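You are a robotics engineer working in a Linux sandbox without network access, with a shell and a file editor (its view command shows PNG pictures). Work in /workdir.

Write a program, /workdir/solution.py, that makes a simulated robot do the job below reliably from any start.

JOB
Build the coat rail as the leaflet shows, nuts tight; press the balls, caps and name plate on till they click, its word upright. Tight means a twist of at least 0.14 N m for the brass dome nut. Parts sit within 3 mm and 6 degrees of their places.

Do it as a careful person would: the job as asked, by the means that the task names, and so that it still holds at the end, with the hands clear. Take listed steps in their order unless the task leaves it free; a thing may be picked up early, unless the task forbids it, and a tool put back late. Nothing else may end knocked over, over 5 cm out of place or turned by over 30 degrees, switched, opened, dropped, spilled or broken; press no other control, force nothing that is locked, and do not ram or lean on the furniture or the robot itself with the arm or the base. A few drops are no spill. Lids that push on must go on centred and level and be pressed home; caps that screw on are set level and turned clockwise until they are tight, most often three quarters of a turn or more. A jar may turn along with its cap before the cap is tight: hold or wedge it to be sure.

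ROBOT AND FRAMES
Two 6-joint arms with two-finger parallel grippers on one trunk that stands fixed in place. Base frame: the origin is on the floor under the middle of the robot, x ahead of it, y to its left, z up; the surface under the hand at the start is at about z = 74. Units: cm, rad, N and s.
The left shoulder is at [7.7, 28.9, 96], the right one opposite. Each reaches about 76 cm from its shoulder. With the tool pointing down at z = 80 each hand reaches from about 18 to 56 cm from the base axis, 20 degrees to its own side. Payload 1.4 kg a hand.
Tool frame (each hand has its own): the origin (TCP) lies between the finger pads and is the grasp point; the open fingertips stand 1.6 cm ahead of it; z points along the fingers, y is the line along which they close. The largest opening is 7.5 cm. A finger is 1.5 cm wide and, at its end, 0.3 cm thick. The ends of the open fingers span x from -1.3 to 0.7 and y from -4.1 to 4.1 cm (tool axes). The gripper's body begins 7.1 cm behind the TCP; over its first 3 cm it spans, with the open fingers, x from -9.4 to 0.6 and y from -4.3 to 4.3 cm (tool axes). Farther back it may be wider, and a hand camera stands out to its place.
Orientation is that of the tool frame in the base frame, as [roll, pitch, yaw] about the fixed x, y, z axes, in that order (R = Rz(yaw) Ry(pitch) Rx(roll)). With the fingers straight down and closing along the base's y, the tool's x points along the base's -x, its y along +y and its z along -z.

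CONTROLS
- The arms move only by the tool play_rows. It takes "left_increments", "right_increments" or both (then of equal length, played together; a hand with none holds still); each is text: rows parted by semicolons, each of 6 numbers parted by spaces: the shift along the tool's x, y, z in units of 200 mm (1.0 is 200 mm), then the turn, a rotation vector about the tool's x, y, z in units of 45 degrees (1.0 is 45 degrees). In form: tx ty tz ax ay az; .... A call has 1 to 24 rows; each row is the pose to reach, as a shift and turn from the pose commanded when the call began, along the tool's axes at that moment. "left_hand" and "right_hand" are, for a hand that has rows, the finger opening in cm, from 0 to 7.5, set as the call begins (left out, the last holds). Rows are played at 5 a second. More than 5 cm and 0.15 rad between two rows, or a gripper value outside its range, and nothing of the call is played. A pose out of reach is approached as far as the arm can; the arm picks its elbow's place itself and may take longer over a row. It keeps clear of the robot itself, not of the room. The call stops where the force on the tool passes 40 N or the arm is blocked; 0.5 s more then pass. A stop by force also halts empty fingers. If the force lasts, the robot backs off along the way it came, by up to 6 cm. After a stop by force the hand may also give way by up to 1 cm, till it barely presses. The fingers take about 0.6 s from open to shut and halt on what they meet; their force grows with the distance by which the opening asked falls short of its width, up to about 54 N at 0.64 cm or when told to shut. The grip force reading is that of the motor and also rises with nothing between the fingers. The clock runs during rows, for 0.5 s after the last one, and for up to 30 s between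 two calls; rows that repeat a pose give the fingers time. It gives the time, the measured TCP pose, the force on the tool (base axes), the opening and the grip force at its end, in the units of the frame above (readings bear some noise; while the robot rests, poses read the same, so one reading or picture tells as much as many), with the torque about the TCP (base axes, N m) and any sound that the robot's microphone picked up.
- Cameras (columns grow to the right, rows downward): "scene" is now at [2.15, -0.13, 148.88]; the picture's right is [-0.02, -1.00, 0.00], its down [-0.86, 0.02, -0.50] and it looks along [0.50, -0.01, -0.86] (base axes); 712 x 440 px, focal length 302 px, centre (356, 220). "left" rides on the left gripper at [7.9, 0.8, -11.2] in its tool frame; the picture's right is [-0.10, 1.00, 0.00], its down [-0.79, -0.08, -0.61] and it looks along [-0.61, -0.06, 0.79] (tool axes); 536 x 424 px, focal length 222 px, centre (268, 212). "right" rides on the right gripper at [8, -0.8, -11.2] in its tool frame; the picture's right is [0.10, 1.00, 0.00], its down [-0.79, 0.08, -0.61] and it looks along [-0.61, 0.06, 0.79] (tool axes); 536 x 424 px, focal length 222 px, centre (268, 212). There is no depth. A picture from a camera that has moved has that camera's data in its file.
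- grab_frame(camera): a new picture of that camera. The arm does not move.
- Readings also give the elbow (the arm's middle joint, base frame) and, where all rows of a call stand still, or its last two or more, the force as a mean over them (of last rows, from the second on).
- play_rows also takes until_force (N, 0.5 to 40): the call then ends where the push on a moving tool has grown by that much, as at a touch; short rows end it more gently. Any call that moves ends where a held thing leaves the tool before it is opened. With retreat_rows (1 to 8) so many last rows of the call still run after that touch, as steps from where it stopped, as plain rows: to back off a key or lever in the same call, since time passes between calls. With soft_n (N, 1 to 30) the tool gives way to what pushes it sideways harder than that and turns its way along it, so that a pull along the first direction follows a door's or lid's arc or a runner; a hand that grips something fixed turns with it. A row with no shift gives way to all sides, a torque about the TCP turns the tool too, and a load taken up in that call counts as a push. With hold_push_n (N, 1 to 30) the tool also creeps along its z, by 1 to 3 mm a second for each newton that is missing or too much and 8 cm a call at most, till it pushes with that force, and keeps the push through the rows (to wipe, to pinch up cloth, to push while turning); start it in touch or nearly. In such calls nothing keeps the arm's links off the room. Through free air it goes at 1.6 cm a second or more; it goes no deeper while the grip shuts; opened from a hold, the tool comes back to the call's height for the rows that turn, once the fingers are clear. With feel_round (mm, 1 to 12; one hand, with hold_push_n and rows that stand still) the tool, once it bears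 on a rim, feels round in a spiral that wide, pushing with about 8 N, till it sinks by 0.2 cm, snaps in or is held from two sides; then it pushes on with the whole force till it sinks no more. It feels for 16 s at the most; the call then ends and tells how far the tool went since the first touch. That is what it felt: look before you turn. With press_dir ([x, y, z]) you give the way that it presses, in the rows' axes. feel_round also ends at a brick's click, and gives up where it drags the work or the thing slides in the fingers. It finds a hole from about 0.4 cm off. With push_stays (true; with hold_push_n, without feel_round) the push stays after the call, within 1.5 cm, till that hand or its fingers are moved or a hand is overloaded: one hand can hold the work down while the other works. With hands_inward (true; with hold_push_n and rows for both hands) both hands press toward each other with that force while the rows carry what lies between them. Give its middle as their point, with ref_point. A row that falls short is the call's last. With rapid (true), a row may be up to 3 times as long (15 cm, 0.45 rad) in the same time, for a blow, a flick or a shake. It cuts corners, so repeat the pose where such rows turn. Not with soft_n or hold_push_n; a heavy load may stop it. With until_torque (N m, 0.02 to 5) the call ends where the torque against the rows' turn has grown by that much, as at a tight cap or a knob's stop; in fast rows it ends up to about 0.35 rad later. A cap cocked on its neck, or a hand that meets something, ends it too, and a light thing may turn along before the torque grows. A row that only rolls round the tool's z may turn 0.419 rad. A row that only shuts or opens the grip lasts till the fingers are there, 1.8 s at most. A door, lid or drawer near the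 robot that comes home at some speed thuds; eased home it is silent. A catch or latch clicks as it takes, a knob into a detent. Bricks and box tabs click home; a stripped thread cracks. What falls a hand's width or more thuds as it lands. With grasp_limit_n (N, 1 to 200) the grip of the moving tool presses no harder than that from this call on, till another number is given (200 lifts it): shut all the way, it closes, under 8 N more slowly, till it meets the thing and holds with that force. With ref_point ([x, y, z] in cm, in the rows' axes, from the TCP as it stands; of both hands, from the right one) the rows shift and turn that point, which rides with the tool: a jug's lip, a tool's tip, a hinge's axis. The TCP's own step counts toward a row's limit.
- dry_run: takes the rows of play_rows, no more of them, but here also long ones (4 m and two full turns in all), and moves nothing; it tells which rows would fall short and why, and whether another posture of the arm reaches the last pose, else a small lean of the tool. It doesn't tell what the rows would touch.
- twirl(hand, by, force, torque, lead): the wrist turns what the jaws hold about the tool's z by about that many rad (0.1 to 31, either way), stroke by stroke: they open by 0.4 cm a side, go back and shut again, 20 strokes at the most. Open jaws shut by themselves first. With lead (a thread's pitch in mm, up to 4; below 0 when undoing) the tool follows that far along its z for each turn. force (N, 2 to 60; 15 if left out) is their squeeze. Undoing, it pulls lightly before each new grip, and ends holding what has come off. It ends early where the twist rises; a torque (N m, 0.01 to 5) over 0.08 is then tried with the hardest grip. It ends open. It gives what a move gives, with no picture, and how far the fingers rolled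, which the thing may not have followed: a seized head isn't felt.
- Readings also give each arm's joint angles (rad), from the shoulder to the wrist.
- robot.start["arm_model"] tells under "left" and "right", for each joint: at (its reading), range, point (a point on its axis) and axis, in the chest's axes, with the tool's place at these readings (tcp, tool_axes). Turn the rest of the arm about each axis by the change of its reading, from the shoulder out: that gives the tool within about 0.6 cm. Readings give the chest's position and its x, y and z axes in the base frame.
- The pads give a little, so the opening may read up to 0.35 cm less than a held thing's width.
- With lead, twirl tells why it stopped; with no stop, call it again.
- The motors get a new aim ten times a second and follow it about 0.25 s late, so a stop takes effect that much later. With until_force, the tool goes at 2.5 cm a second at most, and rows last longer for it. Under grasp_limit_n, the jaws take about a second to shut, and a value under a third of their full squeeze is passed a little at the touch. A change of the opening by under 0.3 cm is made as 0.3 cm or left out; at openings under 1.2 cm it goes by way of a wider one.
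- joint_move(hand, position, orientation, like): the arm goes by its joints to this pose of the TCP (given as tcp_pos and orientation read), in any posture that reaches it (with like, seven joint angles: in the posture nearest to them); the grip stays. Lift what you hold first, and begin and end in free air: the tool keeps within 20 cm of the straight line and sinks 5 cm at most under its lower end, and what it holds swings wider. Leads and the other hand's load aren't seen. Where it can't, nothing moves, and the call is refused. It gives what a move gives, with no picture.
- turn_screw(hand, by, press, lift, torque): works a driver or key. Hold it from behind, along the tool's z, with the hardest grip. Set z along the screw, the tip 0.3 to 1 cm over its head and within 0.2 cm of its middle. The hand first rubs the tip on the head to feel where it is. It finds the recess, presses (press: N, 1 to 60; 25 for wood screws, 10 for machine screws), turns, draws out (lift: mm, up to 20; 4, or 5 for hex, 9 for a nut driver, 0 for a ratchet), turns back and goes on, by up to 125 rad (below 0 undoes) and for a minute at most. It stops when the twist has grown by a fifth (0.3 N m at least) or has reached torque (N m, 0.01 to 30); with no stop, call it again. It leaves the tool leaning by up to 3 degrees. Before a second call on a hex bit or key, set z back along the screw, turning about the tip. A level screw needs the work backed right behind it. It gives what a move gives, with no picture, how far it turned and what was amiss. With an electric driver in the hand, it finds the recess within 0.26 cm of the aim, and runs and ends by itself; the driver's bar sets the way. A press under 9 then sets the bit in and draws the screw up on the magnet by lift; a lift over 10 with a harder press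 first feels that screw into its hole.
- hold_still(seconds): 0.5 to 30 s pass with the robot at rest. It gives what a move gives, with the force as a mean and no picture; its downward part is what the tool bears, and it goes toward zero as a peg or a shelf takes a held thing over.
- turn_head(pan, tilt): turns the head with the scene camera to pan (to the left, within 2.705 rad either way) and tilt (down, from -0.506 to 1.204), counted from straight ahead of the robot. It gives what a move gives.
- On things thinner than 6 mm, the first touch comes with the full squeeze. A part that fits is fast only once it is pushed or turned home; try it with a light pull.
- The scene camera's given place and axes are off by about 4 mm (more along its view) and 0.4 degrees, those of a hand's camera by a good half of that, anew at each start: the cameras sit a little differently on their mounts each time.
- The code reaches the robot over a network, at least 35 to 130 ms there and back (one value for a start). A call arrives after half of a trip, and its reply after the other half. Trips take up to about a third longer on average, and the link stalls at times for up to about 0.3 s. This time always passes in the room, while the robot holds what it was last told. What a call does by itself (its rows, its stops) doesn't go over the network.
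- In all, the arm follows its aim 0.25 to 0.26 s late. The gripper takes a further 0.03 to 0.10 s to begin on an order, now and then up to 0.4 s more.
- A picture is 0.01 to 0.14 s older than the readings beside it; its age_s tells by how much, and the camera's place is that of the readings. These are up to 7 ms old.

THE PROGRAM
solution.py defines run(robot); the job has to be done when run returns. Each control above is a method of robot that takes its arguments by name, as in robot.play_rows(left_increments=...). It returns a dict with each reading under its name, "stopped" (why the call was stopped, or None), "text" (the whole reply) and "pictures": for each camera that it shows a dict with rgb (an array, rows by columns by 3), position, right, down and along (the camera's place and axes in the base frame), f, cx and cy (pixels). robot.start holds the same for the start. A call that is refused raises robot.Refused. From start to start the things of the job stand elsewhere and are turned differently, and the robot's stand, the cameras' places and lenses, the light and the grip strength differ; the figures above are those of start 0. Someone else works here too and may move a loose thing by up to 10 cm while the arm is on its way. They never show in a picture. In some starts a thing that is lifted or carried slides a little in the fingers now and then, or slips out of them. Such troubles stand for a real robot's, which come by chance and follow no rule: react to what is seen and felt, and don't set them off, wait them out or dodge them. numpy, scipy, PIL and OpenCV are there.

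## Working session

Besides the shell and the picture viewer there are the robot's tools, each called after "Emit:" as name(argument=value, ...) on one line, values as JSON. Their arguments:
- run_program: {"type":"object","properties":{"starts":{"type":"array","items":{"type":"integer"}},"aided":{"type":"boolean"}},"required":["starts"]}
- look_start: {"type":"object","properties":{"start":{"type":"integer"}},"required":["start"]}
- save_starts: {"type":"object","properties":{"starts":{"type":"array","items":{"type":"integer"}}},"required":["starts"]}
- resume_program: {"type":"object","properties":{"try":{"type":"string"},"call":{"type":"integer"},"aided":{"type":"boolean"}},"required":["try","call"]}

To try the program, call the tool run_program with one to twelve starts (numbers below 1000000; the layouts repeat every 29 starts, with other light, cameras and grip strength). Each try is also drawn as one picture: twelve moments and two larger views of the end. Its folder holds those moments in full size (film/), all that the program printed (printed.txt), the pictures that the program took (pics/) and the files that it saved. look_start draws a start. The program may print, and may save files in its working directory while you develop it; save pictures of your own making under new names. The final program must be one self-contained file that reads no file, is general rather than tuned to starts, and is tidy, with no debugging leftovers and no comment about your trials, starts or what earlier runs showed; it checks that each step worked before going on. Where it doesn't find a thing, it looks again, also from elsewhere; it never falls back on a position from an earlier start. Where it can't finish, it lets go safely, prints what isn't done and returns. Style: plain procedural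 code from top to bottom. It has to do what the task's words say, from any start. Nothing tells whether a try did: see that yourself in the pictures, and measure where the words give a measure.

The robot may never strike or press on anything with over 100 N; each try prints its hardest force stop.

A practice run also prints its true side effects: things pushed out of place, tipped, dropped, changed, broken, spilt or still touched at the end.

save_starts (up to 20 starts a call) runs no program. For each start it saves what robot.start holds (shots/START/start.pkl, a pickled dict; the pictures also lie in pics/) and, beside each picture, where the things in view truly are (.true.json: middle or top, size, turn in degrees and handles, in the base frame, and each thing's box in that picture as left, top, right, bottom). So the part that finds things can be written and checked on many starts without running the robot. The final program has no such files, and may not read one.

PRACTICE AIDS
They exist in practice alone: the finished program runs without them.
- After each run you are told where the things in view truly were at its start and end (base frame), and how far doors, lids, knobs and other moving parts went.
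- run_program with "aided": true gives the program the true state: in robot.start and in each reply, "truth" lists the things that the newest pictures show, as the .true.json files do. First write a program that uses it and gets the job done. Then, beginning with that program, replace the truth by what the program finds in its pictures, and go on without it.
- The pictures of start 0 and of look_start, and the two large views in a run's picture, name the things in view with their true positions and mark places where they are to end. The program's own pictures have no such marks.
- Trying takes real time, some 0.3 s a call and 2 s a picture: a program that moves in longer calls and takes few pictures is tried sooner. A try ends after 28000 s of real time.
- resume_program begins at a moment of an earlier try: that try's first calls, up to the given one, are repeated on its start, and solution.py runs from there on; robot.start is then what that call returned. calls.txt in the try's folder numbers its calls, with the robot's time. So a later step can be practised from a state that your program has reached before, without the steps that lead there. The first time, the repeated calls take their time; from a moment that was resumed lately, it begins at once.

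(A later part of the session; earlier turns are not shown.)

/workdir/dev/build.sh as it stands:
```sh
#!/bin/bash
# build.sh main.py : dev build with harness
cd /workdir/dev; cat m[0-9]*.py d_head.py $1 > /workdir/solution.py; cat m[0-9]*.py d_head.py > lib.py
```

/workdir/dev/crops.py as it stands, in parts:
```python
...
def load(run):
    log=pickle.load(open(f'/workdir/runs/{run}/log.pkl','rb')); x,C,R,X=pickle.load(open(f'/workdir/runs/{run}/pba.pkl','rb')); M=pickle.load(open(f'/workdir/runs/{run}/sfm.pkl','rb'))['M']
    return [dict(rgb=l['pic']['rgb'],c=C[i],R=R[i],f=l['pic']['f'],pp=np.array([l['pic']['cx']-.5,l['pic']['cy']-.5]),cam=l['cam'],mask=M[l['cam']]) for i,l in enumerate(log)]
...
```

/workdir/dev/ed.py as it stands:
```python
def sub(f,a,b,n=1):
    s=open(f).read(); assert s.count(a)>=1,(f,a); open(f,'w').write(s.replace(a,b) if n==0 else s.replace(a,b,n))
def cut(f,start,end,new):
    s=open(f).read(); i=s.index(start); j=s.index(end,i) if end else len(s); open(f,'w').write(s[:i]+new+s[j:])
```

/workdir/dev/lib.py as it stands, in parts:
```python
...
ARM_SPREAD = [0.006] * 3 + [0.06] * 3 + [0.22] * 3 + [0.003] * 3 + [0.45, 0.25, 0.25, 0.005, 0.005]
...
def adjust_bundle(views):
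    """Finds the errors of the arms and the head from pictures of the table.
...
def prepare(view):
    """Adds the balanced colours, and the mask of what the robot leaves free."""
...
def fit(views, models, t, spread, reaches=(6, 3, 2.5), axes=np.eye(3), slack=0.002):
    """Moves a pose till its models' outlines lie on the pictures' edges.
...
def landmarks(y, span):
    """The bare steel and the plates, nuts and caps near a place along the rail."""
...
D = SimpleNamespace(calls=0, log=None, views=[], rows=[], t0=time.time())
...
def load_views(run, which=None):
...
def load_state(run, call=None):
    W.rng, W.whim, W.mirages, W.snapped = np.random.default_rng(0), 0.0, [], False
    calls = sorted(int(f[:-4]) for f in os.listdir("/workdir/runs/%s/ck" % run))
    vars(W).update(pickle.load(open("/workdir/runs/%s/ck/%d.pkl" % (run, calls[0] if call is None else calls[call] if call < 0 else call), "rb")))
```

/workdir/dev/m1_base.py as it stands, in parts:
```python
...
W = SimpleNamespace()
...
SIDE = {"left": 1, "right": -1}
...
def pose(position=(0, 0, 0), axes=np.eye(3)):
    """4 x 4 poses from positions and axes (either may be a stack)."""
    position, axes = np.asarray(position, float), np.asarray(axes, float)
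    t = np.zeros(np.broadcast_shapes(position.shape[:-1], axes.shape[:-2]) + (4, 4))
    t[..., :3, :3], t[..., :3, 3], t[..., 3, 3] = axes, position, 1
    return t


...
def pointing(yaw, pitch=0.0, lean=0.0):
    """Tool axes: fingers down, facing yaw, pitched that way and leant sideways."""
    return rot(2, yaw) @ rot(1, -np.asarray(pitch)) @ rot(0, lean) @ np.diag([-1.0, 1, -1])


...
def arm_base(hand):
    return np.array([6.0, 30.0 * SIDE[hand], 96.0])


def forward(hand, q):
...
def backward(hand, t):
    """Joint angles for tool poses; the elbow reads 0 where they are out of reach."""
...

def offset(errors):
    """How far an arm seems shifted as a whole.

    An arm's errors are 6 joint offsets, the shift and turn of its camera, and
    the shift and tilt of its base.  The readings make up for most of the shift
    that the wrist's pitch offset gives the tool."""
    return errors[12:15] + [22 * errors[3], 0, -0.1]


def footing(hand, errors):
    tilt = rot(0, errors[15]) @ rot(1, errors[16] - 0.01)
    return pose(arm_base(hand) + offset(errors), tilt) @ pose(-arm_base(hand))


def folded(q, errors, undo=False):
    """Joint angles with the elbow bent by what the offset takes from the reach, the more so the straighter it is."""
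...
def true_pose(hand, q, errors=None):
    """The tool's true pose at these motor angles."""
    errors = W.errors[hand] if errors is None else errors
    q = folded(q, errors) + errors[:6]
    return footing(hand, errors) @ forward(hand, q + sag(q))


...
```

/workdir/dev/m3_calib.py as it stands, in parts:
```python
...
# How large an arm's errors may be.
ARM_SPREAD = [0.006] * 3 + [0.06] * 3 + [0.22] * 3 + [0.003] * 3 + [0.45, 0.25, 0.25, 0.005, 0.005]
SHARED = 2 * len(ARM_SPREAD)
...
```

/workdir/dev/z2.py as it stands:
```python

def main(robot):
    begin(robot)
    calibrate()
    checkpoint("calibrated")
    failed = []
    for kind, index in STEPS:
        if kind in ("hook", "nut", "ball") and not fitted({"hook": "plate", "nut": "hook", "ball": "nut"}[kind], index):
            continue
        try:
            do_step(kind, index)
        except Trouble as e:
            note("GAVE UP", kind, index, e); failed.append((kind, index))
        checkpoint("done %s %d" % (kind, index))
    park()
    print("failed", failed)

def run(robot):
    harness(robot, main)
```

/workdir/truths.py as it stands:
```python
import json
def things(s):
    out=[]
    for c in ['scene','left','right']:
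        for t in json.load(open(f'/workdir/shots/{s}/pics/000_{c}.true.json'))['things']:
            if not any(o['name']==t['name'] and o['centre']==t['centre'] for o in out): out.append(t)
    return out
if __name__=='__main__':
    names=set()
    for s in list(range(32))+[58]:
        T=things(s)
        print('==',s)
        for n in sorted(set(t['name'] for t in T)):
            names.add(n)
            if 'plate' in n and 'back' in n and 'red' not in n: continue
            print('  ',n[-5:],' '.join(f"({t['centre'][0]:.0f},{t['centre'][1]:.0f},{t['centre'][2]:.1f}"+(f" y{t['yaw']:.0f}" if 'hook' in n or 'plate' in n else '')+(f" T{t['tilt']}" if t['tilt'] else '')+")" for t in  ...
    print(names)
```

```bash
cd /workdir/dev; export OMP_NUM_THREADS=1 OPENBLAS_NUM_THREADS=1; cat > t53.py <<'E'
from dv import *
import re,glob
rows=[]
for d in sorted(glob.glob('/workdir/runs/03[2]_start*')+glob.glob('/workdir/runs/02[89]_start*')):
    run=d.split('/')[-1]; load_state(run); L=open(d+'/log.txt').read().split('\n'); E={'left':[],'right':[]}
    for a,b in zip(L,L[1:]):
        if ' examine ' in a and 'truth' in b:
            e=[float(x) for x in re.findall(r'-?\d+\.\d*',b.split('err')[1].split(']')[0])]
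            if np.abs(e).max()<1.3: E[a.split()[3]].append(e)
    for h in SIDE:
        if len(E[h])>=3: e=W.errors[h]; rows.append((run,h,e,offset(e)-np.median(E[h],0)))
for h in SIDE:
  R=[r for r in rows if r[1]==h]; A=np.array([np.r_[1,r[2][[0,1,2,3,4,5]]] for r in R]); S=np.array([r[3] for r in R])
  for k,cols in ((0,[0,4]),(0,[0,2,3,4]),(1,[0]),(1,[0,1,5,6]),(1,[0,5,6]),(2,[0]),(2,[0,2,3,4])):
    c=np.linalg.lstsq(A[:,cols],S[:,k],rcond=None)[0]; print(h,len(R),'xyz'[k],cols,c.round(2),'res %.2f'%(S[:,k]-A[:,cols]@c).std())
  print(np.array([r[2] for r in R]).mean(0).round(4)); print(np.array([r[2] for r in R]).std(0).round(4))
  print(' '.join('%.0f:%.2f'%(r[2][3]*1e3,r[3][0]) for r in sorted(R,key=lambda r:r[2][3])))
E
python3 t53.py
```

```text
left 32 x [0, 4] [ 0.1  25.45] res 0.14
left 32 x [0, 2, 3, 4] [ 0.12  3.04 26.6  24.79] res 0.07
left 32 y [0] [-0.06] res 0.28
left 32 y [0, 1, 5, 6] [  0.02 -34.9   15.75  -3.33] res 0.05
left 32 y [0, 5, 6] [-0.02 10.66 -3.59] res 0.10
left 32 z [0] [-0.16] res 0.13
left 32 z [0, 2, 3, 4] [-0.15  6.36 14.86 -2.43] res 0.08
[ 0.    -0.002 -0.001 -0.004 -0.008 -0.012 -0.067 -0.011 -0.015 -0.001  0.     0.    -0.019  0.017 -0.012 -0.    -0.002]
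[0.004 0.005 0.005 0.041 0.021 0.045 0.123 0.112 0.207 0.002 0.002 0.002 0.211 0.121 0.106 0.002 0.005]
-143:-3.48 -79:-2.09 -77:-2.09 -38:-0.74 -38:-0.97 -34:-0.97 -20:-0.09 -19:-0.30 -18:-0.28 -17:-0.24 -16:-0.23 -13:-0.31 -13:-0.34 -10:-0.07 -5:0.18 1:-0.00 7:0.31 13:0.30 15:0.51 15:0.57 17:0.49 19:0.74 21:0.94 23:0.71 23:0.71 25:0.69 25:0.59 29:0.77 39:1.06 48:1.13 50:1.23 58:1.55
right 20 x [0, 4] [ 0.14 24.48] res 0.14
right 20 x [0, 2, 3, 4] [ 0.14 10.93 28.24 24.09] res 0.08
right 20 y [0] [0.01] res 0.19
right 20 y [0, 1, 5, 6] [ -0.02 -25.54  15.68  -4.15] res 0.08
right 20 y [0, 5, 6] [ 0.   11.44 -4.4 ] res 0.10
right 20 z [0] [-0.09] res 0.13
right 20 z [0, 2, 3, 4] [-0.09  5.55  7.49 -2.42] res 0.08
[-0.001  0.    -0.     0.001 -0.001 -0.003  0.011  0.016 -0.085 -0.001  0.    -0.     0.062  0.008 -0.014 -0.    -0.003]
[0.004 0.003 0.004 0.045 0.019 0.039 0.177 0.149 0.235 0.002 0.002 0.002 0.167 0.099 0.148 0.003 0.003]
-71:-1.67 -70:-1.66 -65:-1.37 -64:-1.44 -33:-0.60 -16:-0.54 -16:-0.15 -12:-0.06 -11:-0.02 -7:-0.28 19:0.61 19:0.91 20:0.62 21:0.82 25:0.84 38:0.94 42:1.11 59:1.62 73:1.75 75:1.95
```

```bash
cd /workdir/dev; export OMP_NUM_THREADS=1 OPENBLAS_NUM_THREADS=1; cat > t54.py <<'E'
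"""calibration variants with cached features"""
from dv import *
import re,glob,lib
RUNS=[d.split('/')[-1] for d in sorted(glob.glob('/workdir/runs/032_start*')+glob.glob('/workdir/runs/029_start*')) if not d.endswith('start20')]
F0,T0=lib.table_features,lib.feature_tracks
def recal(run):
    load_state(run); n=len([l for l in open('/workdir/runs/%s/calls.txt'%run) if 'grab_frame' in l and int(l.split()[0])<=min(int(f[:-4]) for f in os.listdir('/workdir/runs/%s/ck'%run))])
    V=load_views(run,range(n)); W.errors={h:np.zeros(17) for h in SIDE}; W.head_error=np.zeros(6)
    D.log=open('/dev/null','w'); prepare(V[0]); f='/tmp/feat_%s.pkl'%run
    if not os.path.exists(f):
        sift=cv2.SIFT_create(contrastThreshold=0.008, edgeThreshold=8); fe=[F0(v,sift) for v in V]; tr=T0(fe)
        for x in fe:
            if x: x.marks=None
        pickle.dump((fe,tr),open(f,'wb'))
    fe,tr=pickle.load(open(f,'rb')); it=iter(fe); lib.table_features=lambda v,s:next(it); lib.feature_tracks=lambda fe:tr
    adjust_bundle(V)
    near=[prepare(v) for v in V[1:31:2]]
    for v in near: v.tool=true_pose(v.camera,v.q)
    W.rail=fit(near,landmarks(0,30),W.rail,[0.5,0.5,0.15,1e-3,1e-3,0.02],(10,6,4,2.5),slack=5e-4)[0]
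    return W.errors,W.rail
def M_of(rho,z):
    q=backward('left',pose(arm_base('left')*[1,1,0]+[rho,0,z],pointing(0.)))
    return -np.array([(forward('left',q+1e-6*e)-forward('left',q))[:3,3]/1e-6 for e in np.eye(6)]).T
if __name__=='__main__':
  for spec in sys.argv[1:]:
    rho,z,sd=map(float,spec.split(','))
    if rho: M=M_of(rho,z); print(M.round(1)); lib.offset=lambda e:M@e[:6]+e[12:15]+[.12,0,-.13]; lib.ARM_SPREAD[12:15]=[sd]*3
    out=[]
    for run in RUNS:
        e,r=recal(run); t=np.array([round((r[0,3]-4.1)/5)*5+4.1,round(r[1,3]/5)*5,76.6]); own=D.x[lib.SHARED+6:].reshape(-1,6)
        out.append(np.r_[r[:3,3]-t,e['left'][12:17],e['right'][12:17],own.std(0)*1e3])
    out=np.array(out); print(spec,'\nmean',out.mean(0).round(3),'\nsd  ',out.std(0).round(3),flush=True)
E
time python3 t54.py 0,0,0; (python3 t54.py 36,88,.15 & python3 t54.py 45,80,.15; wait)
```

```text
0,0,0 
mean [-0.097  0.033  0.066  0.051  0.011 -0.035 -0.    -0.002  0.134  0.015 -0.023 -0.    -0.003  1.424  0.308  0.291  0.511  0.306  0.315] 
sd   [0.24  0.205 0.044 0.249 0.152 0.101 0.002 0.005 0.173 0.095 0.151 0.003 0.003 0.173 0.328 0.334 0.598 0.148 0.073]
[[  0.    8.   30.4  24.   -0.   -0. ]
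 [-36.   -0.   -0.   -0.   16.6  -4.4]
 [ -0.   34.   20.   -4.4  -0.   -0. ]]
36,88,.15 
mean [-0.037 -0.007  0.061  0.005 -0.     0.033 -0.    -0.002  0.018 -0.007 -0.037 -0.001 -0.003  1.425  0.308  0.295  0.526  0.313  0.314] 
sd   [0.073 0.063 0.038 0.092 0.073 0.099 0.002 0.004 0.07  0.072 0.067 0.003 0.003 0.174 0.321 0.343 0.647 0.168 0.072]
[[  0.   16.   29.4  24.   -0.   -0. ]
 [-45.   -0.   -0.   -0.   16.6  -4.4]
 [ -0.   43.   20.2  -4.4  -0.   -0. ]]
45,80,.15 
mean [-0.054 -0.004  0.06   0.011  0.001  0.044 -0.    -0.003  0.019 -0.007 -0.034 -0.001 -0.003  1.427  0.308  0.296  0.529  0.313  0.315] 
sd   [0.082 0.067 0.039 0.102 0.077 0.104 0.002 0.003 0.065 0.077 0.067 0.003 0.003 0.175 0.322 0.345 0.653 0.168 0.071]
real	2m51.758s
user	2m50.747s
sys	0m0.556s
```

```bash
cd /workdir/dev; export OMP_NUM_THREADS=1 OPENBLAS_NUM_THREADS=1; python3 - <<'E'
from ed import *
cut('m1_base.py','def offset(errors):','def footing','''def offset(errors):
    """How far an arm seems shifted as a whole.

    An arm's errors are 6 joint offsets, the shift and turn of its camera, and
    the shift and tilt of its base.  The readings make up for the shift that
    the joint offsets give the tool in a middling posture."""
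    made_up = [[0, 8, 30.4, 24, 0, 0], [-36, 0, 0, 0, 16.6, -4.4], [0, 34, 20, -4.4, 0, 0]] @ errors[:6]
    return made_up + errors[12:15] + [0.15, 0, -0.13]


''')
sub('m3_calib.py','[0.45, 0.25, 0.25, 0.005, 0.005]','[0.13] * 3 + [0.004, 0.005]')
sub('m1_base.py','errors[16] - 0.01)','errors[16] - 0.012)')
sub('t52.py','import re,glob,lib','import re,glob,lib\nfrom t54 import recal')
cut('t52.py','def recal(run):',"if __name__",'')
E
./build.sh z2.py; python3 t52.py 032_start3 032_start4 & python3 t52.py 032_start13 029_start0 032_start1; wait
```

```text
032_start3 [   4.  -18.   13. -153.    7.  -66.] [-0.06  0.08  0.21] [ 0.21 -0.06 -0.14] [1.3 4. ] [49.043 24.984 76.641]
0.48:-2.02 0.64:+0.10 0.69:+0.21 0.69:+0.25 0.76:+0.44 0.78:+0.34 0.79:+0.28 0.80:+0.26 0.80:+0.24 0.81:+0.16 0.82:+0.12 0.97:+0.05 0.98:+0.21 1.04:+0.12 1.12:+0.26 1.17:+0.16 1.18:+0.20 1.52:+0.22 1.72:+0.12 1.80:+0.16 1.94:+0.17
032_start4 [ -4.  -2.  -0.  39. -32.  17.] [-0.16  0.15 -0.21] [-0.02 -0.02  0.12] [-1.4  0.5] [54.122 24.933 76.651]
0.74:+0.11 0.86:+0.11 0.87:+0.12 0.87:+0.11 0.93:+0.01 1.01:-0.06 1.02:+0.02 1.08:+0.06 1.14:+0.02 1.18:+0.07 1.19:+0.04 1.21:+0.05 1.21:+0.01 1.21:+0.01 1.28:+0.09 1.45:-0.04 1.52:+0.04
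032_start13 [   1.   -3.    5.  -86.  -20. -124.] [-0.13 -0.01 -0.03] [-0.01 -0.03 -0.19] [ 0.7 -6.7] [49.1   20.053 76.67 ]
0.79:+0.12 0.90:+0.16 0.91:+0.05 0.95:+0.14 1.05:+0.13 1.12:+0.32 1.13:+0.32 1.15:+0.13 1.15:+0.26 1.15:+0.29 1.16:+0.27 1.16:+0.28 1.16:+0.11 1.16:+0.26 1.16:+0.26 1.17:+0.26 1.17:+0.31 1.18:+0.27 1.18:+0.28 1.18:+0.28 1.18:+0.26 1.19:+0.26
029_start0 [ -1.  -5.   4.  30. -10.  11.] [-0.18 -0.25  0.38] [0.01 0.04 0.02] [ 2.8 -2.6] [54.141 10.034 76.68 ]
0.58:-0.02 0.66:+0.13 0.77:+0.06 0.89:+0.13 0.96:+0.11 0.97:+0.11 0.98:+0.13 1.00:+0.11 1.08:+0.07 1.12:+0.15 1.14:+0.09 1.23:+0.14 1.23:+0.11
032_start1 [ 3. -3. 13. 20. 20. 10.] [-0.01 -0.01  0.21] [ 0.01 -0.   -0.03] [ 2.  -3.2] [54.159 19.948 76.573]
0.63:+0.02 0.66:-0.01 0.89:+0.00 0.94:+0.03 0.96:+0.02 1.01:-0.21 1.15:+0.03 1.18:-0.04 1.18:+0.04 1.19:+0.02 1.26:-0.05 1.33:-0.01
```

```bash
cd /workdir/dev; export OMP_NUM_THREADS=1 OPENBLAS_NUM_THREADS=1; cat > t55.py <<'E'
import re,glob,sys,numpy as np
kind=sys.argv[2]
for d in sorted(glob.glob('/workdir/runs/%s_start*'%sys.argv[1])):
    L=open(d+'/log.txt').read()
    for m in re.finditer(r'hover ([^\n]*)\n[^\n]*CHECKPOINT hover %s (\d) call (\d+)[^\n]*\n(.*?)(?=\n[^\n]*(?:held|rail|TROUBLE))'%kind,L,re.S):
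        T=re.findall(r'tap (\d+) (-?[\d.]+) \[([^\]]*)\]',m[4]); P=re.findall(r'push \[([^\]]*)\] F \[([^\]]*)\]',m[4])
        print(d.split('/')[-1][4:],m[2],m[3],m[1].split(']')[-1],'taps',len(T),'h',' '.join(t[1].replace('0.','.') for t in T[:3]+T[3:][-2:]),'at',np.array(T[-1][2].split(),float)[:2].round(2) if T else '', 'push %d F%.0f'%(len(P),float(P[-1][1].split()[2])) if P else '','SNAP' if 'snap' in m[4] else '')
E
python3 t55.py 032 name | sed -E 's/  +/ /g'
```

```text
start11 0 1618 0.531 yaw -90 pitch 19 taps 1 h -.07 at [-0.04 -0.09] push 5 F23 SNAP
start12 0 1599 0.464 yaw -0 pitch 0 taps 16 h .39 .40 .40 .40 .38 at [ 0.16 -0.23] 
start12 0 1671 0.462 yaw -0 pitch 0 taps 16 h .42 .16 .47 .44 .41 at [ 0.12 -0.29] 
start12 0 1750 0.449 yaw 0 pitch 0 taps 16 h .48 .17 .44 .39 .45 at [ 0.21 -0.25] 
start12 0 1909 0.461 yaw -0 pitch -0 taps 16 h .45 .48 .50 .43 .48 at [ 0.3 -0.14] 
start12 0 1972 0.466 yaw -0 pitch -0 taps 16 h .51 .19 .48 .42 .45 at [ 0.35 -0.27] 
start12 0 2043 0.465 yaw 0 pitch -0 taps 4 h .50 .52 .55 .22 at [-0.07 0.11] push 5 F20 SNAP
start13 0 1368 0.325 yaw 90 pitch 20 taps 16 h .52 .53 .52 .51 .50 at [ 0.15 -0.38] 
start13 0 1438 0.323 yaw 90 pitch 20 taps 16 h .50 .56 .56 .50 .51 at [ 0.24 -0.31] 
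start13 0 1508 0.332 yaw 90 pitch 20 taps 16 h .43 .49 .45 .48 .48 at [ 0.16 -0.33] 
start13 0 1617 0.315 yaw 90 pitch 23 taps 16 h .57 .62 .56 .53 .55 at [ 0.09 -0.38] 
start13 0 1680 0.330 yaw 90 pitch 20 taps 16 h .41 .44 .42 .38 .44 at [ 0.18 -0.36] 
start13 0 1750 0.347 yaw 90 pitch 19 taps 16 h .42 .41 .39 .40 .45 at [ 0.22 -0.26] 
start13 0 1859 0.342 yaw 90 pitch 20 taps 16 h .47 .46 .43 .43 .43 at [ 0.13 -0.36] 
start13 0 1922 0.337 yaw 91 pitch 19 taps 16 h .42 .41 .42 .42 .41 at [ 0.16 -0.26] 
start13 0 1984 0.329 yaw 90 pitch 19 taps 16 h .48 .40 .50 .43 .41 at [ 0.07 -0.29] 
start13 0 2085 0.300 yaw 90 pitch 20 taps 16 h .38 .35 .36 .32 .34 at [ 0.13 -0.35] 
start13 0 2156 0.309 yaw 90 pitch 19 taps 16 h .32 .34 .37 .35 .29 at [ 0.07 -0.36] 
start13 0 2220 0.327 yaw 90 pitch 19 taps 16 h .33 .33 .35 .34 .32 at [ 0.16 -0.26] 
start13 0 2321 0.321 yaw 90 pitch 20 taps 16 h .48 .44 .47 .50 .52 at [ 0.12 -0.36] 
start13 0 2384 0.319 yaw 90 pitch 19 taps 16 h .48 .42 .48 .47 .44 at [ 0.2 -0.26] 
start13 0 2446 0.333 yaw 90 pitch 19 taps 16 h .40 .45 .46 .43 .49 at [ 0.24 -0.32] 
start13 0 2551 0.319 yaw 90 pitch 23 taps 13 h .52 .50 .46 .49 .12 at [-0.14 -0.23] push 8 F28 SNAP
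start14 0 1509 0.548 yaw -90 pitch 19 taps 1 h .05 at [-0.03 0.02] push 3 F13 SNAP
start2 0 1848 0.343 yaw 89 pitch 20 taps 16 h .46 .43 .50 .47 .47 at [ 0.24 -0.39] 
start2 0 1910 0.345 yaw 90 pitch 20 taps 13 h .46 .49 .46 .50 .19 at [-0.07 -0.33] push 2 F16 SNAP
start4 0 1472 0.507 yaw -90 pitch 19 taps 16 h .30 .34 .32 .31 .33 at [ 0.23 -0.44] 
start4 0 1543 0.493 yaw -90 pitch 18 taps 16 h .37 .35 .33 .32 .33 at [ 0.21 -0.28] 
start4 0 1606 0.499 yaw -90 pitch 18 taps 2 h .34 .04 at [-0.03 0.06] push 8 F26 SNAP
start5 0 2300 0.502 yaw -90 pitch 19 taps 16 h .30 .28 .22 .24 .30 at [ 0.17 -0.32] 
start5 0 2362 0.503 yaw -90 pitch 18 taps 1 h -.03 at [-0.02 -0.01] push 3 F18 SNAP
start6 0 1555 0.356 yaw 90 pitch 20 taps 16 h .42 .43 .43 .47 .40 at [ 0.3 -0.23] 
start6 0 1617 0.355 yaw 91 pitch 19 taps 16 h .54 .54 .52 .56 .49 at [ 0.22 -0.33] 
start6 0 1679 0.360 yaw 91 pitch 19 taps 16 h .39 .43 .43 .43 .43 at [ 0.33 -0.37] 
start6 0 1775 0.333 yaw 91 pitch 19 taps 16 h .32 .41 .30 .42 .38 at [ 0.28 -0.23] 
start6 0 1838 0.355 yaw 91 pitch 19 taps 16 h .42 .39 .39 .41 .32 at [ 0.23 -0.28] 
start6 0 1901 0.369 yaw 91 pitch 18 taps 16 h .42 .49 .49 .48 .46 at [ 0.22 -0.3 ] 
start6 0 1998 0.295 yaw 91 pitch 20 taps 16 h .35 .32 .37 .35 .36 at [ 0.23 -0.23] 
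start6 0 2061 0.317 yaw 91 pitch 21 taps 16 h .39 .41 .41 .44 .35 at [ 0.2 -0.23] 
start6 0 2124 0.315 yaw 91 pitch 21 taps 16 h .45 .46 .39 .42 .43 at [ 0.26 -0.33] 
start6 0 2219 0.431 yaw 0 pitch -0 taps 2 h .36 .06 at [-0.08 0.01] push 6 F23 SNAP
start7 0 1520 0.528 yaw -90 pitch 19 taps 16 h .32 .33 .29 .23 .28 at [ 0.21 -0.36] 
start7 0 1583 0.534 yaw -90 pitch 18 taps 16 h .31 .31 .26 .26 .26 at [ 0.21 -0.42] 
start7 0 1646 0.533 yaw -90 pitch 17 taps 1 h .02 at [-0.04 0.05] push 3 F19 SNAP
```

```bash
cd /workdir; wc -l dev/m*.py
```

```text
   303 dev/m1_base.py
    86 dev/m1b_shapes.py
    69 dev/m2_vision.py
   152 dev/m3_calib.py
    44 dev/m4_colour.py
   113 dev/m5_fit.py
   211 dev/m6_scene.py
   246 dev/m7_space.py
   154 dev/m8_examine.py
   228 dev/m90_plan.py
   239 dev/m91_handle.py
   218 dev/m92_seat.py
    82 dev/m93_run.py
  2145 total
```

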